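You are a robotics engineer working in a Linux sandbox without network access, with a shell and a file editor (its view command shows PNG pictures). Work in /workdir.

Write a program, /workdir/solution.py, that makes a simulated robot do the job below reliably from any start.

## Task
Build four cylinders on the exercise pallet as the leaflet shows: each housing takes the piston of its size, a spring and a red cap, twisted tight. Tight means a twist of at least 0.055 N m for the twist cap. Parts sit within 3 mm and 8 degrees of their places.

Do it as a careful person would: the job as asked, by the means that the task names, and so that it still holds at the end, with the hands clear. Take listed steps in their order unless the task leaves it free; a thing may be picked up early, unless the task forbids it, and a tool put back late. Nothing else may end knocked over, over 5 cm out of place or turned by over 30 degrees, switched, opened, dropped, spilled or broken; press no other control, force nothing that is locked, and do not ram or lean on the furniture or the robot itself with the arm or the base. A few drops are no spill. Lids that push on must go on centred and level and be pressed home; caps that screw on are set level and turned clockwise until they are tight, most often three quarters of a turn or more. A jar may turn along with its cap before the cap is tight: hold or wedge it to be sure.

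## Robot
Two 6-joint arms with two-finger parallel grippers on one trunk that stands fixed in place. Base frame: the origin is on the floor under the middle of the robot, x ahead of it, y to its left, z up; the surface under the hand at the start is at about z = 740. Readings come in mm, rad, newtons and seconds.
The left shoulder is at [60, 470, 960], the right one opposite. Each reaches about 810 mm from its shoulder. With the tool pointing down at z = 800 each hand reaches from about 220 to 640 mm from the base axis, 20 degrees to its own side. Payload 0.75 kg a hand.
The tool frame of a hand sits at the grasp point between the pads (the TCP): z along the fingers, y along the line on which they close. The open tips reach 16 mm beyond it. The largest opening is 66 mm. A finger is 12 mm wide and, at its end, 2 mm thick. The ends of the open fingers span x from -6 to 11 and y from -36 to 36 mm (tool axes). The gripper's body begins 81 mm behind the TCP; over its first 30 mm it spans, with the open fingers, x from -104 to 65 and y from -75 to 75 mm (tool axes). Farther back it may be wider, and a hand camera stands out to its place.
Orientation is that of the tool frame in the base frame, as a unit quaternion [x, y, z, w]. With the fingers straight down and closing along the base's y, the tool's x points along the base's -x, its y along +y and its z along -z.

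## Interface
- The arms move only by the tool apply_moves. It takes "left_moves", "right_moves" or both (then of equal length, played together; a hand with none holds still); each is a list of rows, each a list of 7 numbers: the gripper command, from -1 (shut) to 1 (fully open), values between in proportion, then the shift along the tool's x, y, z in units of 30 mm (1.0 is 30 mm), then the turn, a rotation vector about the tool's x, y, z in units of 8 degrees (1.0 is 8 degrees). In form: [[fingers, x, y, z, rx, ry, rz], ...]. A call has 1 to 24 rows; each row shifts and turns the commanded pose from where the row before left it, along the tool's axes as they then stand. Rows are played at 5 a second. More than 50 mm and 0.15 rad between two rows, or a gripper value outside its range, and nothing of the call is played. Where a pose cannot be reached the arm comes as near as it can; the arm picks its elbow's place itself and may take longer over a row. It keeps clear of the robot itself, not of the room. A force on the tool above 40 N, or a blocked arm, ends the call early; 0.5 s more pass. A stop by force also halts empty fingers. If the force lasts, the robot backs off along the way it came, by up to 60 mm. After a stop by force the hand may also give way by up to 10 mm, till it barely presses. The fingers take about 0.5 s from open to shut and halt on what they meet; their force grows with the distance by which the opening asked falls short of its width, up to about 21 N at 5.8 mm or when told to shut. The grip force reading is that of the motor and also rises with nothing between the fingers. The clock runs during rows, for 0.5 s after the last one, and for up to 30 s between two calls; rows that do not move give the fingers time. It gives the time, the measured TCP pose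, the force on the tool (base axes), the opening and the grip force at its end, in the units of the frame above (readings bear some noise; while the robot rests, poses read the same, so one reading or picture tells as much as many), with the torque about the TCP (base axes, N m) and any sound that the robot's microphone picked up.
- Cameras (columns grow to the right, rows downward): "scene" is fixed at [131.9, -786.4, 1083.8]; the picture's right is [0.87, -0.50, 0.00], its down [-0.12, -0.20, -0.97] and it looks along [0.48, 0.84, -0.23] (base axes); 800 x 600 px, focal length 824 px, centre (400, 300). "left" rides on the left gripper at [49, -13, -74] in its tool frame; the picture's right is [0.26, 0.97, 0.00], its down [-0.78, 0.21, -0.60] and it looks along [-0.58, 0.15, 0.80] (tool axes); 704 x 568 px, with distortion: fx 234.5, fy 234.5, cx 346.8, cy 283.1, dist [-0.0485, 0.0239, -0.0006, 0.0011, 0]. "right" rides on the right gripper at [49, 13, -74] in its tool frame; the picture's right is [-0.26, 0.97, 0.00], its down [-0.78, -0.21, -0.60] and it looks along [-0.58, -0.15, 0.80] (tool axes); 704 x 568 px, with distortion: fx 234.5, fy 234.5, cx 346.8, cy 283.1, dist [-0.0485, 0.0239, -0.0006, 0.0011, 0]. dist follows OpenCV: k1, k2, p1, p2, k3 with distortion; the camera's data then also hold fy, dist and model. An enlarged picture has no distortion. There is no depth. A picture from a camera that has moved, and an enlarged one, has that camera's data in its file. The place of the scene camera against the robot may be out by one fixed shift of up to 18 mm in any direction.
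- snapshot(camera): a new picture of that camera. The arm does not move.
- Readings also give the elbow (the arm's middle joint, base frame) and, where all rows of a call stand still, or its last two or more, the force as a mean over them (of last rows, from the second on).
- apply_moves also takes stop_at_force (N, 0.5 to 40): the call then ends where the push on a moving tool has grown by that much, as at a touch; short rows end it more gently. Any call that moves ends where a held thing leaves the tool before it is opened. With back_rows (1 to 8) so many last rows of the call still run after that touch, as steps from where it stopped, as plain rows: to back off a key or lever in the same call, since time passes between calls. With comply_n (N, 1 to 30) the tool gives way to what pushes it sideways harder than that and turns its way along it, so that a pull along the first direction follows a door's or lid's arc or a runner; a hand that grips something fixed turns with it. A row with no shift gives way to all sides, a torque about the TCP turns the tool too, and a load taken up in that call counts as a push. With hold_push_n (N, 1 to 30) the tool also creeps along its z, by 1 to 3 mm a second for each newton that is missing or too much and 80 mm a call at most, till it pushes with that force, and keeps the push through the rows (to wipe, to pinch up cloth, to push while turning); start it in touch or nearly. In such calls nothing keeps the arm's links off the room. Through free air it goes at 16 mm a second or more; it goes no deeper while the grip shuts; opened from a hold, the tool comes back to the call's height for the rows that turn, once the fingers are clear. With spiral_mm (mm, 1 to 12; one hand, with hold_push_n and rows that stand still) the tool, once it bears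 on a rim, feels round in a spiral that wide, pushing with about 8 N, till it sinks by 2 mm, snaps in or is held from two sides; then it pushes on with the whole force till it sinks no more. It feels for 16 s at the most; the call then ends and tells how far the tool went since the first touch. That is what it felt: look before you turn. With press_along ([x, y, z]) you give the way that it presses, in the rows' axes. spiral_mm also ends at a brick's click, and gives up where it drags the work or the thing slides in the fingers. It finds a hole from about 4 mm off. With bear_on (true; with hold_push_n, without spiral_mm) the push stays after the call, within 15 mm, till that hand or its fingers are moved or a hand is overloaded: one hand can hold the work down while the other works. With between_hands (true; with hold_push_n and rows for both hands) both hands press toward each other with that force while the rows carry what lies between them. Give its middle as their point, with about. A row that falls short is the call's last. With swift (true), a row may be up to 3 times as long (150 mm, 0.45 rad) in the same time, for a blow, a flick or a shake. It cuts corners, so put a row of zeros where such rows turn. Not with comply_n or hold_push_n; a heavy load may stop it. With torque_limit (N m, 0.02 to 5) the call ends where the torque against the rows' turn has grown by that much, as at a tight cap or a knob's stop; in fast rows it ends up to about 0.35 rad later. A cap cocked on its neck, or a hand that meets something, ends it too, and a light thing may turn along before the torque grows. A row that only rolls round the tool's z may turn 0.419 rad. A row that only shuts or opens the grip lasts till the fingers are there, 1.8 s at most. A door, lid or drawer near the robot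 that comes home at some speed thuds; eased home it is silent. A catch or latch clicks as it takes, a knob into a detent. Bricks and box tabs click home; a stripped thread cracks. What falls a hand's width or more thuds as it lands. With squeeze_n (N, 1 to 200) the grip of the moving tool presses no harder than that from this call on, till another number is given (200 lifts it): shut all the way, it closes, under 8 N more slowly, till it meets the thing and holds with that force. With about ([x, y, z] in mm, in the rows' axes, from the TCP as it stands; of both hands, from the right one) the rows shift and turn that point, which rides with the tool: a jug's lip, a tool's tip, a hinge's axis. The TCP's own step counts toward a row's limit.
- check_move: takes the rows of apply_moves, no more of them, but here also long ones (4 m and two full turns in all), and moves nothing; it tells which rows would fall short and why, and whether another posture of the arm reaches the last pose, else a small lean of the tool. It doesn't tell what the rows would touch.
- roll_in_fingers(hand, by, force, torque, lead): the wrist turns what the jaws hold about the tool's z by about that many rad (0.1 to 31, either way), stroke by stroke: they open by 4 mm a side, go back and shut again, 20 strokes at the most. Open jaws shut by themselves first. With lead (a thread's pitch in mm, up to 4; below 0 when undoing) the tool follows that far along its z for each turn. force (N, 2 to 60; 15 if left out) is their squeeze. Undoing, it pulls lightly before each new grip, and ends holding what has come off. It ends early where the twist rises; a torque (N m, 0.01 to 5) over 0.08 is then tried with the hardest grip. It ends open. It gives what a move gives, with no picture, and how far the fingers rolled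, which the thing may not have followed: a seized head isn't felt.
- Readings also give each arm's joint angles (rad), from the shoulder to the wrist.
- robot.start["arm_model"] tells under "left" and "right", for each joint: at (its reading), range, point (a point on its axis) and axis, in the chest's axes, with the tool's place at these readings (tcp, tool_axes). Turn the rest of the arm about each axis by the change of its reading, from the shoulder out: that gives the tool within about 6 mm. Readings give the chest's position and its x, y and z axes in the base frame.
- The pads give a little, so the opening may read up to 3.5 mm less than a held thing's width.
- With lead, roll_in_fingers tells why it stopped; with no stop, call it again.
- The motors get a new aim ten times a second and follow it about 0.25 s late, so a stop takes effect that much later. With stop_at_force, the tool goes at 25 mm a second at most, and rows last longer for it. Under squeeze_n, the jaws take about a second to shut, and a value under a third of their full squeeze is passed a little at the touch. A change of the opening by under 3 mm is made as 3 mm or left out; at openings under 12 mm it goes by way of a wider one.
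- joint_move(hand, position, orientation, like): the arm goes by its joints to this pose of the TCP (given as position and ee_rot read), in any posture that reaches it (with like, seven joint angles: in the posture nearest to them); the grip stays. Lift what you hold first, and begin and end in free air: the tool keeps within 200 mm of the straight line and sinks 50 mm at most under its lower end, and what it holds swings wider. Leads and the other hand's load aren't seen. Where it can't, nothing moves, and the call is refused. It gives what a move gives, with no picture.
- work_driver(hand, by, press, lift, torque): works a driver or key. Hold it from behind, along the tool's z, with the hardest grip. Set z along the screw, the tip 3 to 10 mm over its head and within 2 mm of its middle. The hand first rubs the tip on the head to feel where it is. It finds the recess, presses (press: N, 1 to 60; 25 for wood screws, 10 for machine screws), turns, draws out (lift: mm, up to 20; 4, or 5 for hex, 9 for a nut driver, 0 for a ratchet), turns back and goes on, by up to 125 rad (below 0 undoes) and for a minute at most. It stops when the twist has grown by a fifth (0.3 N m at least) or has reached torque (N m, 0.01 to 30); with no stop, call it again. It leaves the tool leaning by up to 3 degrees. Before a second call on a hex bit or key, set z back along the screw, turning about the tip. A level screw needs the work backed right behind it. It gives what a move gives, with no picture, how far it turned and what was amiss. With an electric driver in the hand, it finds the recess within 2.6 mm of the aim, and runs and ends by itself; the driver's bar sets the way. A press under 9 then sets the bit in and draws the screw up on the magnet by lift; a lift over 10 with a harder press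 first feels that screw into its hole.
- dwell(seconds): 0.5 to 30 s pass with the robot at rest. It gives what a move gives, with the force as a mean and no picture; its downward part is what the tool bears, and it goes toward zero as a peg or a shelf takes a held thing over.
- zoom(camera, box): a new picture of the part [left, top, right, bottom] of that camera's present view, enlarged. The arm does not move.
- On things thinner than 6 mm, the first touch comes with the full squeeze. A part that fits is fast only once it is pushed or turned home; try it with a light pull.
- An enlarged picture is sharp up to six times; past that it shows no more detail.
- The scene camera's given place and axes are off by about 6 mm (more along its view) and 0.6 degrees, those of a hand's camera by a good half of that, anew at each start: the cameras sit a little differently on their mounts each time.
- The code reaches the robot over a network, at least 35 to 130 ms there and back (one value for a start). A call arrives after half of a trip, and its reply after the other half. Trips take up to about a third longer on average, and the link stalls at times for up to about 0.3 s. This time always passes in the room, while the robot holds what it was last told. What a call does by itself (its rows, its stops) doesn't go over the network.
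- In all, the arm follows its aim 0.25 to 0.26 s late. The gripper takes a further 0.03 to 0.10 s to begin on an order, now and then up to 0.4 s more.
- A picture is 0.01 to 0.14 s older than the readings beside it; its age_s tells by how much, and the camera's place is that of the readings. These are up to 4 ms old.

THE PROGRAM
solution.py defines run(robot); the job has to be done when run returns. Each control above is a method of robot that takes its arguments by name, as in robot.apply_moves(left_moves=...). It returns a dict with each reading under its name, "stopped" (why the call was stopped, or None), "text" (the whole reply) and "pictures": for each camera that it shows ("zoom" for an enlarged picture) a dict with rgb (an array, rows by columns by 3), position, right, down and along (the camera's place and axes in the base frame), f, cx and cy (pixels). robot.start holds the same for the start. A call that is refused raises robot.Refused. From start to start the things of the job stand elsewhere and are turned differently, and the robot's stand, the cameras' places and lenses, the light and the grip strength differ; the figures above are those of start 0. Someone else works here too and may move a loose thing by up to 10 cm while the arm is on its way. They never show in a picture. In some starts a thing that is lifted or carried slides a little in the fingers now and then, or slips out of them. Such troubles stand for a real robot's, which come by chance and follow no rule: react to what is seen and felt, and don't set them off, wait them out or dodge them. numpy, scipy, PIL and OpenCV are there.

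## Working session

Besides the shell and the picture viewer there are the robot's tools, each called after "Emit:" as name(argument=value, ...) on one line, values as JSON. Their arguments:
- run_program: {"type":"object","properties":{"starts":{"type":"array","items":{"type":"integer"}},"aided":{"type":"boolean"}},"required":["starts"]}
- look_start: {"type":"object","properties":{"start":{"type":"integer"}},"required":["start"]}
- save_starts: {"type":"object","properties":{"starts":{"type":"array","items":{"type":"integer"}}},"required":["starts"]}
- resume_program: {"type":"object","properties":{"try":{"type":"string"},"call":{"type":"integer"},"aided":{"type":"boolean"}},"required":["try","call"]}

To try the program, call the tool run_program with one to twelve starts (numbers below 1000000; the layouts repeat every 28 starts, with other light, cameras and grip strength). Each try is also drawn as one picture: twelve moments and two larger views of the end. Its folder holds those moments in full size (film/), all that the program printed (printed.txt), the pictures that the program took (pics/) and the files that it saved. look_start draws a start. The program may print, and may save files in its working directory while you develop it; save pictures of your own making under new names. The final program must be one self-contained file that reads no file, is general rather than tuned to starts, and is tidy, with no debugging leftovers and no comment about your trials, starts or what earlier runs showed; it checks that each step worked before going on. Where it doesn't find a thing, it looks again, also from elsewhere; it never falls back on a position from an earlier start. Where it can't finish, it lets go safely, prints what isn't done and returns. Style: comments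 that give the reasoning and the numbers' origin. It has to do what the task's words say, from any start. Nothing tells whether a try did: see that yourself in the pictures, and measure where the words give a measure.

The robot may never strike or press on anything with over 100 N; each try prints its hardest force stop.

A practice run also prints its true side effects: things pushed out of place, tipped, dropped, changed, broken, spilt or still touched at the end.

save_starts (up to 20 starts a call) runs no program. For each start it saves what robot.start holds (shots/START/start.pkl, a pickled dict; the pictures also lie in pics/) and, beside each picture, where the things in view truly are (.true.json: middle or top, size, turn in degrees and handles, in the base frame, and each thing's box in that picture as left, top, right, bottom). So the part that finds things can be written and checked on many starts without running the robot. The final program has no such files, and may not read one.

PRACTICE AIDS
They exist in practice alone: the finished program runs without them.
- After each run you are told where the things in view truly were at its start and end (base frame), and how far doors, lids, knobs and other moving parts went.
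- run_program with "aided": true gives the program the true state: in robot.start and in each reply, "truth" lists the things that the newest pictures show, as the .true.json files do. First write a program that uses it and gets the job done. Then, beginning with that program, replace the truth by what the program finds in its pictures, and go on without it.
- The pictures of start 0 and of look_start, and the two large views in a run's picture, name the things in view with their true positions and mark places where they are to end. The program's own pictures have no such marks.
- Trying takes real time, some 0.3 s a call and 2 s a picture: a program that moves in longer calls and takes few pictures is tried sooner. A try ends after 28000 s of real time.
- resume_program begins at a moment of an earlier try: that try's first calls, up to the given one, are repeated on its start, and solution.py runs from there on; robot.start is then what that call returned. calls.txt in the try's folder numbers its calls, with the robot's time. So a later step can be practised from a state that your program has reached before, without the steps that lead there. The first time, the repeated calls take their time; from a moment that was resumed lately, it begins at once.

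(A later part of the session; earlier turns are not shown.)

```bash
cd /workdir && sed -n 1,270p src/i_job.py
```

```text
from h_planning import *  # DEV
# ---------------------------------------------------------------- the job

SLIGHTLY = ((0, 1), (9, 6))  # the tilts tried on a part whose pose is roughly known
TIGHT = 0.06  # N m, a little over the task's 0.055
EMPTY = 4.0  # shut fingers read less than this with nothing between them; on a rod they read 7
OVERHEAD = 757.0  # the height at which parts are sought from above: the middle of one on a board


class Job:
    def __init__(self, robot):
        self.arms = [Arm(robot, side) for side in ("left", "right")]
        self.arm = self.arms[0]  # the one at work; the other waits at home
        self.room = Room()
        self.blanks = []  # (kind, point, eye) of spots that a closer look did not bear out
        self.last_seen = {}  # where a part of each kind was before it went missing
        self.twists = {pocket: [] for pocket in LEAFLET}  # what each stroke on its cap felt
        self.misses = 0  # how often the held part has failed to go in

    # ------------------------------------------------------------ getting about

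    def by_turn(self):
        """The arms, the one at work first."""
        return sorted(self.arms, key=lambda arm: arm is not self.arm)

    def travel(self, arm, H):
        """Take the hand to H over everything that is known or may be in the way."""
        if arm is not self.arm:
            self.travel(self.arm, self.arm.home)
            self.arm = arm
        P = hand_points(round(arm.opening if arm.held is None else arm.span))
        if arm.held:
            P = np.r_[P, apply(arm.held.pose, arm.held.kind.skin)]
        ends = [apply(T, P) for T in (arm.hand, H)]
        need = min(15, *map(self.room.clearance, ends)) - 1

        def clear(Q):
            # A part not yet seen may stand up to 785 high, so the hand climbs away from both ends.
            least = min(800, *(E[:, 2].min() + 0.4 * norm(Q[0, :2] - E[0, :2]) for E in ends))
            return Q[:, 2].min() > least - 3 and self.room.clearance(Q) > need

        for lift in (0, 0.05, 0.1, 0.15, 0.22, 0.3):
            path = arm.arc(arm.joints(H), lift)
            if all(clear(apply(arm.hand_at(q), P)) for q in path):
                break
        note("  travel", arm.side, H[:3, 3], "lift", lift, "rows", len(path), "q", arm.joints(H))  # DEV
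        arm.follow(path)

    def recover(self):
        """After a mishap: keep what the fingers still hold, and get clear."""
        arm = self.arm
        if arm.held and (arm.width < EMPTY or "left the tool" in str(arm.reply["stopped"])):
            self.last_seen[arm.held.kind] = arm.load.middle
            arm.held = None
        if arm.held is None:
            arm.fingers(max(arm.opening, arm.width + 12))
        if arm.hand[2, 3] < 860:
            with suppress(Mishap):  # a joint may be at its end
                arm.rise(30)
        if arm.adrift:
            arm.anchor()

    # ------------------------------------------------------------ finding

    def missing(self):
        """The kinds of which some are still to be built in."""
        return {kind for pocket, kinds in LEAFLET.items() for kind in kinds[len(self.room.built[pocket]):]}

    def scan(self, point, wanted, least):
        """Look down on the table round a point and bring the list of loose parts
        up to date. Spots count from the score least. Gives the wanted parts seen."""
        point, room = np.array([*point[:2], OVERHEAD]), self.room
        arm = self.arms[int(point[1] < room.pallet[1, 3])]
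        if abs(point[1] - room.pallet[1, 3]) < 80 and point[0] < room.pallet[0, 3]:
            arm = self.arm
        H = viewpoint(arm, point - room.pallet[:3, 1] * max(0, 110 + apply(inv(room.pallet), point)[1] - WALL))
        if H is None:
            return []
        self.travel(arm, H)
        view = arm.look()
        ground, found = Ground(view, point, 120), []
        show(view, [], "scan")  # DEV

        def at_height(p, z):
            return view.eye + (p - view.eye) * (z - view.eye[2]) / (p[2] - view.eye[2])

        def makes(part, p):
            return norm(p - at_height(part.middle, OVERHEAD)) < 10

        for kind in [kind for kind in KINDS if kind in self.missing()]:
            spots = ground.spots(kind)
            old = [part for part in room.loose if part.kind is kind and ground.shows(at_height(part.middle, OVERHEAD), kind.spot + 10)]
            for part in old:
                if not any(makes(part, p) for _, p in spots) or (kind is wanted and norm((part.middle - point)[:2]) < 40):
                    room.loose.remove(part)  # gone, or about to be taken and so measured anew
            for score, p in spots:
                view.covers = [(part.kind.bulk, part.pose) for part in room.parts if part.kind.spot >= kind.spot]
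                if any(part.kind is kind and makes(part, p) for part in room.loose) or not view.shows(p[None])[0]:
                    continue
                looks = [eye for k, q, eye in self.blanks if k is kind and norm(p - q) < 8]
                blank = len(looks) > 2 or any(norm(eye - view.eye) < 45 for eye in looks)
                # Only a part that has strayed can lie on the pallet, or on one of the holder's steps.
                strayed = kind is wanted and kind in self.last_seen and norm((p - self.last_seen[kind])[:2]) < 150
                steps = [at_height(p, top + 8) for _, _, top in HOLDER[:0:-1]]
                place = next((q for q in steps if room.fixtures(q[None]) < 9), p)
                # Many things look like a spring from afar, so unwanted ones count only where they may be in the way.
                worth = score > least if kind is wanted else score > 0.6 and (kind is not SPRING or norm(p - point) < 60)
                if any(makes(part, p) for part in old) or (not blank and (strayed or (worth and room.fixtures(p[None]) > 4))):
                    part = self.recognise(arm, kind, place)
                    if part:  # a piece of it may have been taken for a smaller part before
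                        room.loose = [other for other in room.loose if part.distance(other.middle[None]) > 0] + [part]
                        found.append(part)
                    else:
                        self.blanks.append((kind, p, view.eye))
        return [part for part in found if part.kind is wanted and part in room.loose]

    def recognise(self, arm, kind, p):
        """The part that makes a spot at p, if an enlarged picture bears it out."""
        view = arm.look(p, 58)
        view.covers += self.room.covers()
        score, T = identify(view, kind, p)
        part = Part(kind, T)
        note("  recognise", kind.name, score, part.middle, "tilt", angle(T[:3, 2], UP) / DEG, "low", part.lowest, "tint", tinted(view, kind, T))  # DEV
        show(view, [(kind.shape, T)], "rec")  # DEV
        sunk = part.lowest < TABLE - 12 or self.room.fixtures(part.middle[None]) < -3
        if score < CLEAR or tinted(view, kind, T) < 0.6 or sunk or part.lowest > p[2] + 11:
            return None
        view.covers.append((kind.bulk, T))
        settled(part, view.eye, 0)
        part.gaps = Ground(view, np.array([*part.middle[:2], BOARD]), 45).gaps()
        return part

    def seek(self, kind):
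        """A loose part of this kind, just measured."""
        room = self.room

        def around(p):  # it has been moved by 100 mm at the most, or has rolled
            return [p + [x, y, 0] for x, y in ((0, 0), (-80, 0), (0, 70), (0, -70), (70, 0))]

        def known():
            return sorted((part for part in room.loose if part.kind is kind), key=self.order)

        if kind in self.last_seen and not any(part.lowest > HOLDER[1][2] for part in known()):
            self.scan(self.last_seen[kind], kind, 0.6)  # it must not lie about unseen
        side = -1 if kind in (SPRING, CAP) else 1  # where its board is
        grid = [(x, side * y) for y in (220, 370, -220, -370, 480, -480) for x in (-50, 110)]
        grid += [(-170, y) for y in (0, 180, -180, 360, -360)] + [(140, 0)]
        for least in (0.6, 0.3):
            places = [apply(room.pallet, [x, y, 0]) for x, y in grid]
            if kind in self.last_seen:
                places = around(self.last_seen[kind]) + sorted(places, key=lambda p: norm(p - self.last_seen[kind]))
            for _ in range(50):
                first = next(iter(known()), None)
                if first and first.lowest > PLATE - 10:  # it has only just been found on the pallet
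                    return first
                if not first and not places:
                    break
                point = first.middle if first else places.pop(0)
                for part in self.scan(point, kind, least):
                    if norm((part.middle - point)[:2]) < 40:
                        return part
                if first:
                    note("  GONE", kind.name, point)  # DEV
                    room.loose = [part for part in room.loose if part is not first]
                    self.last_seen[kind] = point
                    places = around(point) + places
            self.blanks = []
        raise Unfinished(f"no {kind.name} was found")

    def order(self, part):
        """A part on the pallet comes first; then those that gave no trouble, and of them the one just set down or else the nearest."""
        return part.lowest < PLATE - 10, len(self.room.tried_on(part)), norm(part.middle - apply(self.room.pallet, [*STAGES[0], 0]))

    def watch(self, arm, part, reach):
        """Measure a loose part from close by."""
        view = arm.look(part.middle, part.kind.shape.radius + reach + 14)
        view.covers += self.room.covers([part])
        score, T = sight(view, part.kind, part.pose, reach, SLIGHTLY, reach / 2)
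        note("  watch", part.kind.name, score, "moved", apply(T, part.kind.middle) - part.middle, "tilt", angle(T[:3, 2], UP) / DEG, "low", Part(part.kind, T).lowest)  # DEV
        show(view, [(part.kind.shape, T)], "watch")  # DEV
        if score < CLEAR - 0.1:
            self.room.loose.remove(part)
            self.last_seen[part.kind] = part.middle
            raise Mishap(f"the {part.kind.name} is not where it was")
        part.pose = T
        settled(part, view.eye, 1.0)

    def measure_held(self, arm, sunk=False):
        """Measure how the part sits in the fingers. It can only slide, or swing about the line
        between them; as it mostly has done neither, another pose must fit clearly better. True if it shows."""
        part, kind = arm.held, arm.held.kind
        if arm.width < EMPTY:
            raise Mishap(f"the {kind.name} has slipped out")
        view = arm.look(arm.load.middle, kind.shape.radius + 24)
        view.covers += self.room.covers()
        prior = arm.load.pose  # DEV
        score, T = view.find(kind.shape, [arm.load.pose], 2.5, 0.4)
        if sunk:  # with its foot hidden in the housing, the fit cannot tell its distance
            T = arm.load.pose
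        if score < CLEAR:
            for a in (0,) if sunk else range(-60, 61, 20):
                other, S = sight(view, kind, turned(arm.load.pose, rot(arm.hand[:3, 1] * a * DEG), arm.hand[:3, 3]), 8, SLIGHTLY, 4)
                X = inv(arm.hand) @ S
                if other > max(score + 0.1, CLEAR) and abs(apply(X, kind.middle)[1]) < 1.5:
                    score, T = other, S
        X = inv(arm.hand) @ T
        note("  held", score, "slid", X[:3, 3] - part.pose[:3, 3], "swung", angle(X[:3, 2], part.pose[:3, 2]) / DEG, "pitch", angle(X[:3, 2], -UP) / DEG, "w", arm.width, "y", apply(X, UP * kind.grip)[1])  # DEV
        show(view, [(part.kind.shape, T)], "held", (prior, arm.hand))  # DEV
        if score > CLEAR - 0.05:
            part.pose = X
        return score > CLEAR / 2

    # ------------------------------------------------------------ taking and setting down

    def take(self, part, pocket):
        kind = part.kind
        for _ in range(3):
            grasp = plan(self.room, self.arms, part, pocket)
            if grasp is None:
                self.room.tried.append(pose(p=part.middle))
                raise Mishap(f"no way to grasp the {kind.name}")
            arm, H, way = grasp.arm, grasp.hand, grasp.way
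            note(" grasp", arm.side, "cost", grasp.cost, "lean", np.arccos(-H[2, 2]) / DEG, "pitch", angle(-H[:3, 2], part.pose[:3, 2]) / DEG, "way", way, "span", grasp.span, "open", grasp.opening)  # DEV
            self.room.tried.append(H)
            arm.opening = grasp.opening
            # The part is sure to show between the fingers only from straight behind the grasp.
            behind = shifted(H, 40 * H[:3, 2] / H[2, 2])
            self.travel(arm, behind if arm.reaches(behind) else shifted(H, -40 * way))
            middle, axis = part.middle, part.pose[:3, 2]
            self.watch(arm, part, 16)
            if angle(axis, part.pose[:3, 2]) < 9 * DEG:
                break
            self.room.tried.pop()
        H = turned(shifted(H, part.middle - middle), swing(axis, part.pose[:3, 2]), part.middle)
        if apart(arm.hand, shifted(H, -40 * way))[0] > 12:
            arm.glide(shifted(H, -36 * way), 10)
        # Too low only brushes the table, but too high misses a lying part, or the rim of a cap on its head.
        lower, height = (3.5, 2.3) if part.flipped else (0.5, 1.2) if part.lies else (0, 1.2 if kind is CAP else 2.0)
        offset = H[:3, 3] - part.middle - lower * UP
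        for _ in range(3):
            arm.home_in(pose(H[:3, :3], part.middle + offset), way, (2.0, 2.0, height))
            self.watch(arm, part, 5)
            miss = arm.hand[:3, 3] - part.middle - offset
            if norm(miss[:2]) < 2.8 and abs(miss[2]) < height + 0.5:
                break
        else:
            raise Mishap(f"the hand did not get to the {kind.name}")
        arm.fingers(0, kind.squeeze)
        note("  shut", "miss", miss, "w", arm.width)  # DEV
        X = inv(arm.hand) @ part.pose
        X[1, 3] -= apply(X, kind.middle)[1]  # the fingers have centred it
        if kind is SPRING and X[2, 2] > 0:  # its top is the end toward the hand
            X = X @ pose(about_y(np.pi), 2 * kind.middle)
        # The pads give by up to 3.5 mm; a makeshift grip may have any width.
        if not (-4.5 < arm.width - kind.width < 1.5 if grasp.span == kind.width else arm.width > EMPTY):
            arm.opening = grasp.opening
            raise Mishap(f"the fingers did not close on the {kind.name}")
        arm.held, arm.span = Part(kind, X), grasp.span
        self.room.loose.remove(part)
        arm.rise(32)

    def release(self, arm):
        """Open the fingers and lift them off. Gives the part, where it was let go."""
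        part = arm.load
        arm.held = None
        arm.fingers(arm.span + 14, part.kind.squeeze)
        arm.rise(28)
        return part

    def set_down(self, arm, pocket):
```

```bash
cd /workdir && sed -n 270,530p src/i_job.py
```

```text
    def set_down(self, arm, pocket):
        H = way_down(self.room, self.arms, arm, pocket)
        if H is None:
            raise Unfinished(f"there is no place to set the {arm.held.kind.name} down")
        self.travel(arm, shifted(H, 25 * UP))
        self.measure_held(arm)
        arm.glide(shifted(arm.hand, UP * (TABLE + 7 - arm.load.lowest)), 4)
        lag = arm.lag
        while arm.load.lowest > TABLE + 0.6 and arm.lag < lag + 2:
            arm.shift(-UP * np.clip(arm.load.lowest - TABLE, 1, 2.5))
        note("  set down", arm.load.lowest - TABLE, "tilt", angle(arm.load.pose[:3, 2], UP) / DEG)  # DEV
        self.room.loose.append(self.release(arm))

    # ------------------------------------------------------------ building

    def see_housing(self, arm, pocket, other):
        """The foot of the pocket's housing, as a picture from here has it: its 0.7 mm of play
        and the arm's remaining error, about as much, then cancel. The part other may hide some of it."""
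        floor = self.room.floor(pocket)
        if not self.room.built[pocket]:
            return floor
        housing = self.room.built[pocket][0]
        view = arm.look(floor + 18 * UP, 40)
        view.covers += [(other.kind.bulk, other.pose)] + self.room.covers([housing])
        guesses = view.at_depths([pose(p=floor)], housing.kind.middle, (-2, 0, 2))
        score, T = view.find(housing.kind.shape, guesses, 3, 0.5, freedom=3)
        note("    housing", score, T[:3, 3] - floor, "n", len(view.last[0]))  # DEV
        show(view, [(housing.kind.shape, T)], "housing", housing.pose)  # DEV
        housing.pose = T if score > 0.45 and norm(T[:3, 3] - floor) < 3.5 else pose(p=floor)
        return housing.pose[:3, 3]

    def insert(self, arm, pocket, az):
        """Bring the held part in short of its place with one edge low. That edge dips
        in, and as the part moves on, the wall that it meets centres it. True if it is in."""
        kind, floor = arm.held.kind, self.room.floor(pocket)
        way, bearing = arm.slant(floor), arm.bearing(floor)
        axes = about_z(bearing)  # outward, sideways, up
        drop = kind.hull[0][0] * np.sin(abs(kind.dip))  # of the low edge below the foot's middle
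        entry = axes @ [-kind.short, -0.5, kind.mouth + drop + kind.hover]
        self.travel(arm, carrying(arm.held.pose, floor + entry - 22 * way, az, kind.dip, bearing))
        if not self.measure_held(arm):
            return False
        floor = self.see_housing(arm, pocket, arm.load)
        H = carrying(arm.held.pose, floor + entry, az, kind.dip, bearing)
        if not reaches_along(arm, H, way):
            return False  # the part has swung in the fingers
        arm.home_in(H, way, (1.0 if kind is SPRING else 1.4, 0.9, 1.2), arm.held.pose[:3, 3])

        def foot():
            return (arm.load.pose[:3, 3] - floor) @ axes

        # Each step goes only onward, so that no joint has to cross its band. The arm also
        # sticks for a step in free air, so a halt counts as a touch only at the mouth.
        lag, heights = arm.lag, []
        for _ in range(16):
            (x, y, z), push = foot(), arm.lag - lag
            heights.append(z)
            note("    lower", foot(), "push", push)  # DEV
            resting = push > 1.3 and kind.mouth - drop - 0.3 < z < entry[2] - 1.3
            onward = resting and x < kind.beyond - 0.5
            if z < kind.goal + 0.4 or push > 5 or (z < kind.safe and push > kind.firm and not onward):
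                break
            down = 0.3 if onward else np.clip(z - kind.goal, 1, 2)
            out = kind.beyond - x if resting else -x if z < kind.mouth + drop - 0.5 else 0
            arm.shift(axes @ [np.clip(out, 0.15 * down, 1.5), np.clip(-y - 0.3, 0, 0.6), -down])
        risen = max(0, foot()[2] - min(heights))  # once it is in, a push against the wall tips it up again
        self.measure_held(arm, sunk=kind.mouth - kind.safe > 2)
        note("  down", foot(), "spare", kind.safe - foot()[2] + risen, "tilt", arm.load.pose[:2, 2] @ axes[:2, :2] / DEG)  # DEV
        return foot()[2] - risen < kind.safe and norm(foot()[:2]) < 4

    def at_home(self, pocket):
        """Whether the picture shows the pocket's last part in its place."""
        arm, built, floor = self.arm, self.room.built[pocket], self.room.floor(pocket)
        part, kind = built[-1], built[-1].kind
        inside = kind in (SPRING, BLUE, BRASS)
        if inside:
            floor = self.see_housing(arm, pocket, part)
        view = arm.look(part.middle, 40)
        view.covers += self.room.covers(built[1:] if inside else built)
        if inside:  # only the rod shows; if it stood too high, it would seem off centre
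            rod = built[1].kind
            seat = pose(p=floor + UP * rod.seat)
            score, T = view.find(ROD_ENDS[rod], [seat], 10, 0.3, freedom=2)
            good = score > 0.35 and apart(T, seat)[0] < 2.3
            if kind is SPRING:
                good = good and coiled_round(view, T) and end_bare(view, rod, T)
            show(view, [(ROD_ENDS[rod], T)], "seated", seat)  # DEV
        else:
            seat = pose(p=floor + UP * kind.seat)
            score, T = sight(view, kind, seat, 5, ((0, 1), (6, 6)), 2)
            off = T[:3, 3] - seat[:3, 3]
            # Until it is pressed, a cap may ride 2 mm high on its spring.
            riding = 1.5 if kind is CAP and not self.twists[pocket] else 0
            good = score > 0.4 and norm(off[:2]) < 3.2 and -4 < off[2] < 1.8 + riding and angle(T[:3, 2], UP) < (2.5 + riding / 2) * DEG
            if good and kind is CAP:  # the fingertips will be aimed by it
                part.pose[:2, 3] = T[:2, 3]
            show(view, [(kind.shape, T)], "seated", seat)  # DEV
        note(" seated?", kind.name, good, score, T[:3, 3] - seat[:3, 3], "tilt", angle(T[:3, 2], UP) / DEG)  # DEV
        return good

    def confirm(self, pocket):
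        """Check on the pocket's last part, from two places if need be. If it is
        not home, it then counts as loose where it is seen, or else as missing."""
        room, floor = self.room, self.room.floor(pocket)
        if self.at_home(pocket):
            return True
        arm, H = lookout(room, self.by_turn(), pocket)
        arm.opening = 56
        self.travel(arm, H)
        if self.at_home(pocket):
            return True
        kind = room.built[pocket].pop().kind
        view = arm.look(floor + UP * (kind.mouth + 8), 50)
        view.covers += room.covers()
        score, T = likeliest(kind, [sight(view, kind, pose(p=floor + UP * z), 14, [tilt], 5)
                                    for tilt in SLIGHTLY + kind.tilts[1:] for z in (kind.mouth, (kind.mouth + kind.seat) / 2)])
        note(" astray", score, T[:3, 3] - floor, "tilt", angle(T[:3, 2], UP) / DEG)  # DEV
        show(view, [(kind.shape, T)], "astray")  # DEV
        if score > CLEAR - 0.1:
            room.loose.append(Part(kind, T))
        else:
            self.last_seen[kind] = floor
        return False

    def turn_cap(self, pocket):
        """One stroke with both fingertips pressed on the cap's top. A grip on its rim would take the
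        housing along; this way the housing is wedged against the pocket's floor. Notes the twist
        felt in the stroke's first 39 degrees, in which a fresh cap still runs free: its stop is at 45."""
        built = self.room.built[pocket]
        top = apply(built[-1].pose, UP * CAP.shape.height)
        arm, poses = strokes(self.room, self.by_turn(), pocket)
        way, arm.opening = arm.slant(top), SPREAD
        self.travel(arm, shifted(poses[0], -22 * way))
        if not self.confirm(pocket):
            return
        shift = (built[-1].middle - top) * [1, 1, 0]
        poses = [shifted(H, shift) for H in poses]
        arm.opening = SPREAD
        if apart(arm.hand, poses[0])[0] > 40:
            self.travel(arm, shifted(poses[0], -22 * way))
        arm.home_in(shifted(poses[0], 2.5 * UP), way, (1.5, 1.5, 2))
        arm.play([arm.bearing_down(poses[0], PRESS * t) for t in (0.1, 0.25, 0.5, 0.75, 1, 1)])
        aims, felt = [arm.bearing_down(H, PRESS, onward) for H, onward in zip(poses, poses[1:])], []
        for piece in (aims[:4], aims[4:7], aims[7:10], aims[10:]):
            arm.play(piece)
            felt.append(arm.twist(top + shift))
        H = arm.hand
        note("  twist", arm.side, "lean", np.arccos(-poses[0][2, 2]) / DEG, "drift", apply(H, [5.05, 0, 0]) - top - shift, "F", arm.reply[arm.side + "_force"][2], np.array(felt) * 100)  # DEV
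        self.twists[pocket].append(np.mean(felt[:3]))
        arm.play([arm.bearing_down(H, PRESS * t) for t in (0.5, 0)] + [arm.bearing_down(shifted(H, UP * z), 0) for z in (8, 16, 22)])

    def gain(self, pocket):
        """The twist that the cap has taken at its stop: that of the last two strokes, less the first one's,
        which is all friction. Pressed as they are, the fingertips give about 0.11 N m before they slide."""
        felt = self.twists[pocket]
        return np.mean(felt[-2:]) - felt[0] if len(felt) >= 3 else 0.0

    def advance(self, pocket, step):
        """Do the next thing toward this step of the leaflet. True once it is done."""
        kind, built, arm = LEAFLET[pocket][step], self.room.built[pocket], self.arm
        if len(built) > step:
            if kind is CAP and self.gain(pocket) < TIGHT and len(self.twists[pocket]) < 6:
                self.turn_cap(pocket)
                return False
            if kind is CAP: note(" GAIN", self.gain(pocket) * 100, len(self.twists[pocket]))  # DEV
            return self.confirm(pocket)
        self.twists[pocket] = []
        if arm.held is None:
            self.misses = 0
            self.take(self.seek(kind), pocket)
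            return False
        route = arm.span == kind.width and way_in(self.room, arm, kind, arm.held.pose, pocket)
        if not route or self.misses >= 4:
            self.set_down(arm, pocket)
        elif self.insert(arm, pocket, route[1]):
            self.room.build_in(pocket, kind)
            self.release(arm)
        else:
            self.misses += 1
            arm.rise(25)
        return False

    def reconsider(self, pocket, step):
        """A part that was lost or nudged at its pocket may have fallen into place, so it is checked like one set in."""
        room, kind = self.room, LEAFLET[pocket][step]

        def near(p):
            return norm((p - room.floor(pocket))[:2]) < 35

        there = [part for part in room.loose if part.kind is kind and near(part.middle)]
        lost_there = kind in self.last_seen and near(self.last_seen[kind])
        if (there or lost_there) and self.arm.held is None and len(room.built[pocket]) == step:
            room.loose = [part for part in room.loose if part not in there]
            room.build_in(pocket, kind)

    def carry_out(self, pocket, step):
        shaken, self.room.tried = False, []
        for _ in range(50):
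            try:
                if shaken:
                    self.recover()
                    self.reconsider(pocket, step)
                    shaken = False
                if self.advance(pocket, step):
                    return
            except (Mishap, self.arm.robot.Refused) as mishap:
                note("MISHAP", mishap)  # DEV
                shaken = True
        raise Unfinished(f"the {LEAFLET[pocket][step].name} would not go into the {pocket} pocket")

    def work(self):
        if self.room.pallet is None:  # DEV
            self.room.pallet = calibrate(self.arms[::-1])  # DEV
        #FINAL self.room.pallet = calibrate(self.arms[::-1])
        for step, pocket in itertools.product(range(4), LEAFLET):
            if len(self.room.built[pocket]) > step:  # DEV
                continue  # DEV
            self.checkpoint(f"{step} {pocket}")  # DEV
            self.carry_out(pocket, step)
        self.checkpoint("end")  # DEV

    def leave(self):
        """Put down whatever is still held, and take the hand away."""
        arm = self.arm
        for _ in range(3):
            with suppress(Mishap, Unfinished, arm.robot.Refused):
                if arm.held or arm.adrift:
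                    self.recover()
                if arm.held:
                    self.set_down(arm, next(iter(LEAFLET)))
                if self.room.pallet is None:
                    return sweep(arm, arm.home)
                return self.travel(arm, arm.home)

    def report(self):
        for pocket, kinds in LEAFLET.items():
            lacking = [kind.name for kind in kinds[len(self.room.built[pocket]):]]
            if lacking:
                print(f"Not done: the {pocket} cylinder lacks its {', '.join(lacking)}.")
            elif self.gain(pocket) < TIGHT:
                print(f"Not sure: the {pocket} cap is on and was turned, but not felt to be tight.")
            else:
                print(f"The {pocket} cylinder is built; its cap took {self.gain(pocket):.2f} N m.")


def run(robot):
    job = Job(robot)
    try:
        job.work()
    except (Unfinished, Mishap, robot.Refused) as reason:
        print(f"Stopped: {reason}.")
    finally:
        job.leave()
        job.report()
```

```bash
cd /workdir && cat src/d_arm.py src/e_room.py
```

```text
from c_parts import *  # DEV
# ---------------------------------------------------------------- the arms
# Lengths as robot.start["arm_model"] gives them. All six joints are counted
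# here alike for both arms: three about z, three about y.

SHOULDER = {"left": np.array([60.0, 470, 960]), "right": np.array([60.0, -470, 960])}
UPPER, FORE, WRIST = np.array([59.55, 0, 300]), 300.0, 199.7
TIP = pose(p=(2.5, 0, 16))  # the hand's frame in the tool's
# The joints' ends, and the ranges for planning: these leave room for corrections,
# and keep the elbow and the wrist from getting straight.
ENDS = np.array([[-3.05, -1.81, 0.22, -3.05, 0.02, -3.05], [3.05, 1.22, 3.1, 3.05, 2.19, 3.05]])
RANGES = np.array([[-2.7, -1.7, 0.48, -2.7, 0.25, -2.7], [2.7, 1.2, 2.95, 2.7, 2.1, 2.7]])
# A joint moves only once its aim leads it by its band of friction (rad), and
# bears a load by leading further (N m per rad). Both are from the readings.
BAND = np.array([2.0, 17, 10.5, 3.5, 3.5, 3.5]) / 1000
STIFFNESS = np.array([67.0, 235, 270, 15, 122, 10])


def about_y(a):
    return np.array([[np.cos(a), 0, np.sin(a)], [0, 1, 0], [-np.sin(a), 0, np.cos(a)]])


def about_z(a):
    return np.array([[np.cos(a), -np.sin(a), 0], [np.sin(a), np.cos(a), 0], [0, 0, 1]])


def forward(side, q):
    A = about_z(q[0]) @ about_y(q[1])
    B = A @ about_y(q[2])
    R = B @ about_z(q[3]) @ about_y(q[4]) @ about_z(q[5])
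    return pose(R, SHOULDER[side] + A @ UPPER + B[:, 2] * FORE + R[:, 2] * WRIST)


def inverse(side, T):
    """The joints for a pose of the tool; out of reach, the elbow is straight."""
    w = T[:3, 3] - T[:3, 2] * WRIST - SHOULDER[side]
    upper, kink = norm(UPPER), np.arctan2(UPPER[0], UPPER[2])
    bend = np.arccos(np.clip((w @ w - upper ** 2 - FORE ** 2) / (2 * upper * FORE), -1, 1))
    az = np.arctan2(w[1], w[0])
    lift = np.arctan2(np.hypot(*w[:2]), w[2]) - np.arctan2(FORE * np.sin(bend), upper + FORE * np.cos(bend))
    M = (about_z(az) @ about_y(lift + bend)).T @ T[:3, :3]
    return np.array([az, lift - kink, bend + kink, np.arctan2(M[1, 2], M[0, 2]),
                     np.arccos(np.clip(M[2, 2], -1, 1)), np.arctan2(M[2, 1], -M[2, 0])])


def within(q, bounds):
    return (q > bounds[0]).all() and (q < bounds[1]).all()


def leaning(az, lean, roll=0.0):
    """Axes of a hand that points down, leaning toward az, its camera below."""
    return about_z(az) @ about_y(np.pi - lean) @ about_z(roll)


def camera_of(picture):
    axes = np.c_[picture["right"], picture["down"], picture["along"]]
    return pose(Rotation.from_matrix(axes).as_matrix(), picture["position"])


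class Mishap(Exception):
    """Something went wrong that another try may mend."""


class Arm:
    def __init__(self, robot, side):
        self.robot, self.side = robot, side
        self.errors = np.zeros(12)  # joint offsets, turn of the camera, shift of the shoulder
        self.read(robot.start)
        self.lens = {k: v for k, v in robot.start["pictures"][side].items() if k != "rgb"}
        self.size = np.array(robot.start["pictures"][side]["rgb"].shape[1::-1], float)
        self.given_mount = inv(self.hand) @ camera_of(self.lens)
        self.aim, self.opening = forward(side, self.q), 66.0
        self.sag = np.array([0, -0.012, 0, 0, -0.002, 0])  # the middle of each band, learnt as it goes
        self.way = np.zeros(6)  # the way each joint last moved
        self.adrift = False
        self.home = pose(leaning(0, 0), [330, 0.7 * SHOULDER[side][1], 900])
        self.table = np.full(3, 128.0)  # the table's colour in its camera
        self.held = None  # the part in the fingers, its pose in the hand's frame
        self.span = 0.0  # its width between them

    def read(self, reply):
        """The joints are worked out from the tool's pose, which reads finer than they do."""
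        R = Rotation.from_quat(reply[self.side + "_ee_rot"]).as_matrix()
        self.q = inverse(self.side, pose(R, reply[self.side + "_position"]))
        self.width = reply[self.side + "_width"]
        self.reply = reply

    def hand_at(self, q, errors=None):
        e = self.errors if errors is None else errors
        return shifted(forward(self.side, q + e[:6]), e[9:]) @ TIP

    def mount(self, errors=None):
        return pose(rot((self.errors if errors is None else errors)[6:9])) @ self.given_mount

    @property
    def hand(self):
        return self.hand_at(self.q)

    @property
    def load(self):
        """The held part, in the base frame."""
        return Part(self.held.kind, self.hand @ self.held.pose)

    def joints(self, H):
        return inverse(self.side, shifted(H @ inv(TIP), -self.errors[9:])) - self.errors[:6]

    def reaches(self, H):
        return within(self.joints(H), RANGES)

    def bearing(self, p):
        """The azimuth of a point, seen from the shoulder."""
        return np.arctan2(p[1] - SHOULDER[self.side][1], p[0] - SHOULDER[self.side][0])

    def slant(self, p, outward=0.6):
        """A way down to p, per mm of height, on which waist, shoulder and elbow
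        all keep moving, so that none rests somewhere within its band."""
        return outward * (level(self.bearing(p)) + level(self.bearing(p) + np.pi / 2) / 3) - UP

    def play(self, aims, **options):
        """Send the tool's commanded pose through these poses, a row to each."""
        poses, rows = [self.aim], []
        for T in aims:
            d, a = apart(poses[-1], T)
            n = int(max(d / 48, a / 0.14)) + 1  # a row's limits are 50 mm and 0.15 rad
            poses += [between(poses[-1], T, (k + 1) / n) for k in range(n)]
        for A, B in zip(poses, poses[1:]):
            if not within(inverse(self.side, B), ENDS):
                raise Mishap("a joint would come to its end")
            step = inv(A) @ B
            rows.append([float(x) for x in (self.opening / 33 - 1, *step[:3, 3] / 30, *rotvec(step[:3, :3]) / (8 * DEG))])
        for k in range(0, len(rows), 24):
            self.read(self.robot.apply_moves(**{self.side + "_moves": rows[k:k + 24]}, **options))
            self.aim = poses[min(k + 24, len(rows))]
            if self.reply["stopped"]:
                self.halted()
            if "out of reach" in self.reply["text"]:
                self.fall_short()

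    def aim_for(self, q):
        return forward(self.side, np.clip(q, ENDS[0] + 0.01, ENDS[1] - 0.01))

    def halted(self):
        """After a stop the commanded pose is the measured one."""
        self.aim, self.way = self.aim_for(self.q), np.zeros(6)
        raise Mishap(self.reply["stopped"])

    def fall_short(self):
        """The robot has then changed its commanded pose, which can only be guessed until anchor sets it."""
        self.aim, self.way, self.adrift = self.aim_for(self.q + self.sag), np.zeros(6), True
        raise Mishap("the arm fell short")

    def anchor(self):
        """Set the commanded pose outright. The hand must be in free air."""
        quaternion = Rotation.from_matrix(self.aim[:3, :3]).as_quat()
        self.read(self.robot.joint_move(hand=self.side, position=self.aim[:3, 3].tolist(), orientation=quaternion.tolist(),
                                        like=self.reply[self.side + "_joint angles"]))
        self.adrift = False
        if self.reply["stopped"]:
            self.halted()

    def follow(self, path, first=()):
        """Lead the joints along a path of readings, after playing the aims first."""
        aims, last = [*first], self.q
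        for q in path:
            moving = abs(q - last) > 0.0009
            self.way = np.where(moving, np.sign(q - last), self.way)
            last = np.where(moving, q, last)
            aims.append(self.aim_for(q + self.sag + self.way * BAND))
        self.play(aims + aims[-1:])
        d, a = apart(self.hand, self.hand_at(path[-1]))
        if d > 15 or a > 0.05: note("LAG", self.side, d, a)  # DEV
        if (d > 35 or a > 0.1) and not self.adrift:  # friction makes half of that at the most
            self.fall_short()
        self.sag += 0.15 * np.clip(path[-1] - self.q, -0.02, 0.02)

    def arc(self, q, lift=0.0):
        """Joints on the way to q, easing in and out at 5 rows a second. The
        shoulder rises by lift (rad) first, and comes down last."""
        d, a = apart(self.hand, self.hand_at(q))
        n = int(max(d / 30, a / 0.09, abs(q - self.q).max() / 0.12) + 25 * lift) + 2
        t = np.linspace(0, 1, n + 1)[1:, None]
        along = (1 - np.cos(np.pi * t)) / 2
        if lift:
            along = (1 - np.cos(np.pi * np.clip(1.25 * t - 0.125, 0, 1))) / 2
        return list(self.q + (q - self.q) * along - lift * np.sin(np.pi * t) * np.eye(6)[1])

    def line(self, A, B, step):
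        """Joints on the straight way from A to B, step mm apart."""
        d, a = apart(A, B)
        n = int(max(d / step, a / 0.06)) + 1
        return [self.joints(between(A, B, (k + 1) / n)) for k in range(n)]

    def glide(self, H, step=6.0):
        self.follow(self.line(self.hand, H, step))

    def rise(self, height):
        """Go up, the shoulder first. Its band is the widest: till its aim
        has crossed that, the other joints would only drag the hand sideways."""
        now = inverse(self.side, self.aim)
        self.follow(self.line(shifted(self.hand, 12 * UP), shifted(self.hand, height * UP), 5),
                    [self.aim_for(now - [0, a, 0, 0, 0, 0]) for a in (0.015, 0.03, 0.042, 0.054)])

    @property
    def lag(self):
        """How far the hand is above its command. Each mm that it grows at a touch is about 0.7 N."""
        return self.hand[2, 3] - self.aim[2, 3]

    def shift(self, d, step=3.0):
        """Shift the command alone: the wrist's aims then pick up no noise."""
        n = int(norm(d) / step) + 1
        self.play([shifted(self.aim, np.multiply(d, (k + 1) / n)) for k in range(n)])

    def home_in(self, H, way, bounds, point=(0, 0, 0)):
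        """Bring a point of the hand down the way to where H has it. A small correcting step would leave
        some joints stuck and jerk others, so after a miss it backs off and comes
        down again with its command corrected. True once it is within bounds (outward, sideways, up)."""
        def missing():
            return apply(self.hand, point) - apply(H, point)

        if missing()[2] > 10:
            self.glide(shifted(H, -10 * way))
        for _ in range(7):
            # A good part of each miss is chance, so it is corrected by two thirds.
            end = shifted(self.aim, -missing() * (1 if missing()[2] > 6 else 0.67))
            aims = [shifted(end, -way * h) for h in (14, 10, 6.5, 3.5, 1.2, 0)]
            if missing()[2] > 6:
                aims = aims[2:]
            else:  # each joint's aim has to cross its band before the joint turns back
                now = inverse(self.side, self.aim)
                back = inverse(self.side, aims[0]) - now
                slack = np.clip(4 * back, -2 * BAND, 2 * BAND) - [0, 0.004, 0, 0, 0, 0]
                aims = [forward(self.side, now + slack + back * t) for t in (0.3, 0.7, 1)] + aims
            self.play(aims)
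            miss = missing() @ about_z(self.bearing(H[:3, 3]))
            note("    home", miss)  # DEV
            if (abs(miss) < bounds).all():
                return True
        return False

    def bearing_down(self, H, force, onward=None):
        """The aim at which the hand stands at H and presses straight down with
        this force, its joints on the point of moving toward the pose onward."""
        q = self.joints(H)
        lever = np.array([H[2, 3] - self.hand_at(q + 1e-4 * e)[2, 3] for e in np.eye(6)]) * 10  # in m
        way = 0 if onward is None else np.clip((self.joints(onward) - q) / 0.002, -1, 1)
        return forward(self.side, q + self.sag + way * np.minimum(BAND, 0.008) + force * lever / STIFFNESS)

    def twist(self, p):
        """The torque on the tool about the upright through p, in N m; it includes the joints' friction."""
        lever = ((self.hand @ inv(TIP))[:3, 3] - p) / 1000
        return (self.reply[self.side + "_ft_torque"] + np.cross(lever, self.reply[self.side + "_force"]))[2]

    def fingers(self, opening, squeeze=200):
        self.opening = min(opening, 66.0)
        self.play([self.aim] * 3, squeeze_n=squeeze)

    def look(self, point=None, half=None):
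        """A picture; given a point, enlarged to half mm on each side of it."""
        if point is None:
            picture = self.robot.snapshot(camera=self.side)["pictures"][self.side]
        else:
            L = self.lens
            d = apply(inv(self.hand @ self.mount()), point)
            across = unit(np.cross([0, 1, 0], d))
            rim = [d + s * half * v for v in (across, unit(np.cross(d, across))) for s in (1, -1)]
            K = np.array([[L["f"], 0, L["cx"]], [0, L["fy"], L["cy"]], [0, 0, 1]])
            uv = cv2.projectPoints(np.array(rim), np.zeros(3), np.zeros(3), K, np.array(L["dist"]))[0][:, 0]
            box = self.size * np.clip((np.ptp(uv, axis=0) / self.size).max(), 1 / 6, 0.99)  # sharp up to six times
            corner = np.clip((uv.min(0) + uv.max(0) - box) / 2, 0, self.size - box - 0.01)
            picture = self.robot.zoom(camera=self.side, box=[float(x) for x in (*corner, *corner + box)])["pictures"]["zoom"]
        view = View(picture, self.hand @ self.mount(), self.table)
        view.covers = [(Fingers(self.width), self.hand)]
        return view
from d_arm import *  # DEV
# ---------------------------------------------------------------- keeping clear

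# The pallet in its holder, as three boxes: half length, half width and top.
HOLDER = ((105, 82, 753), (100, 75, 775), (84, 58, PLATE))
WALL = 595.0  # the table ends at a wall 600 mm to the left of the pallet's middle
BODY = 155.0  # check_move finds the hand clear of the robot's body when all of it is ahead of this x


@cache
def hand_points(width):
    """Points on the hand's skin. Past the fingers, the sizes are those given
    for the gripper's body and seen in the scene camera's pictures, with 3 mm to spare."""
    P = []
    for side, d in itertools.product((1, -1), (0, 3, 6, 10, 15, 21, 28, 36, 46, 60)):
        C = np.array(finger_corners(side, width, d)[4:])
        P += [*C, *(C[:2] + C[2:]) / 2]
    for xs, half, zs in (((33, 65), 31, (-73, -104)),  # the camera
                         ((-33, 28), 78, (-94, -127)),  # the rails
                         ((-109, -70), 28, (-119, -165)),  # the bracket across from the camera
                         ((-35, 35), 35, (-170, -250))):  # the wrist
        P += itertools.product(xs, np.linspace(-half, half, 7), zs)
    return np.array(P, float)


class Room:
    """What the hands must keep clear of."""

    def __init__(self):
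        self.pallet = None
        self.loose = []
        self.built = {pocket: [] for pocket in POCKETS}
        self.tried = []  # the hand's poses in the grasps made for the present step

    @property
    def parts(self):
        return sum(self.built.values(), self.loose)

    def floor(self, pocket):
        return apply(self.pallet, [*POCKETS[pocket], -POCKET])

    def build_in(self, pocket, kind):
        self.built[pocket].append(Part(kind, pose(p=self.floor(pocket) + UP * kind.seat)))

    def tried_on(self, part):
        return [H for H in self.tried if norm(H[:3, 3] - part.middle) < 25]

    def fixtures(self, P):
        """The distance of each point from the holder, the leaflet, the wall and the robot's body."""
        Q = apply(inv(self.pallet), P)
        gaps = [outside((abs(Q[:, :2]) - [length, width]).max(1), P[:, 2] - top) for length, width, top in HOLDER]
        # The leaflet stands 190 mm or more behind the pallet's middle and leans back by 30 degrees.
        front = (190 - Q[:, 0]) * np.cos(30 * DEG) + (P[:, 2] - TABLE) * np.sin(30 * DEG)
        return np.min(gaps + [outside(abs(Q[:, 1]) - 200, front), WALL - Q[:, 1], P[:, 0] - BODY], 0)

    def clearance(self, P, spare=()):
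        """The least distance of these points from all but the spared parts."""
        gaps = [P[:, 2].min() - TABLE, self.fixtures(P).min()]
        gaps += [part.distance(P) for part in self.parts
                 if part not in spare and norm(P - part.middle, axis=1).min() < 50]
        return min(gaps)

    def covers(self, spare=()):
        """The parts that may hide others in a picture."""
        return [(part.kind.shape, part.pose) for part in self.parts if part not in spare]
```

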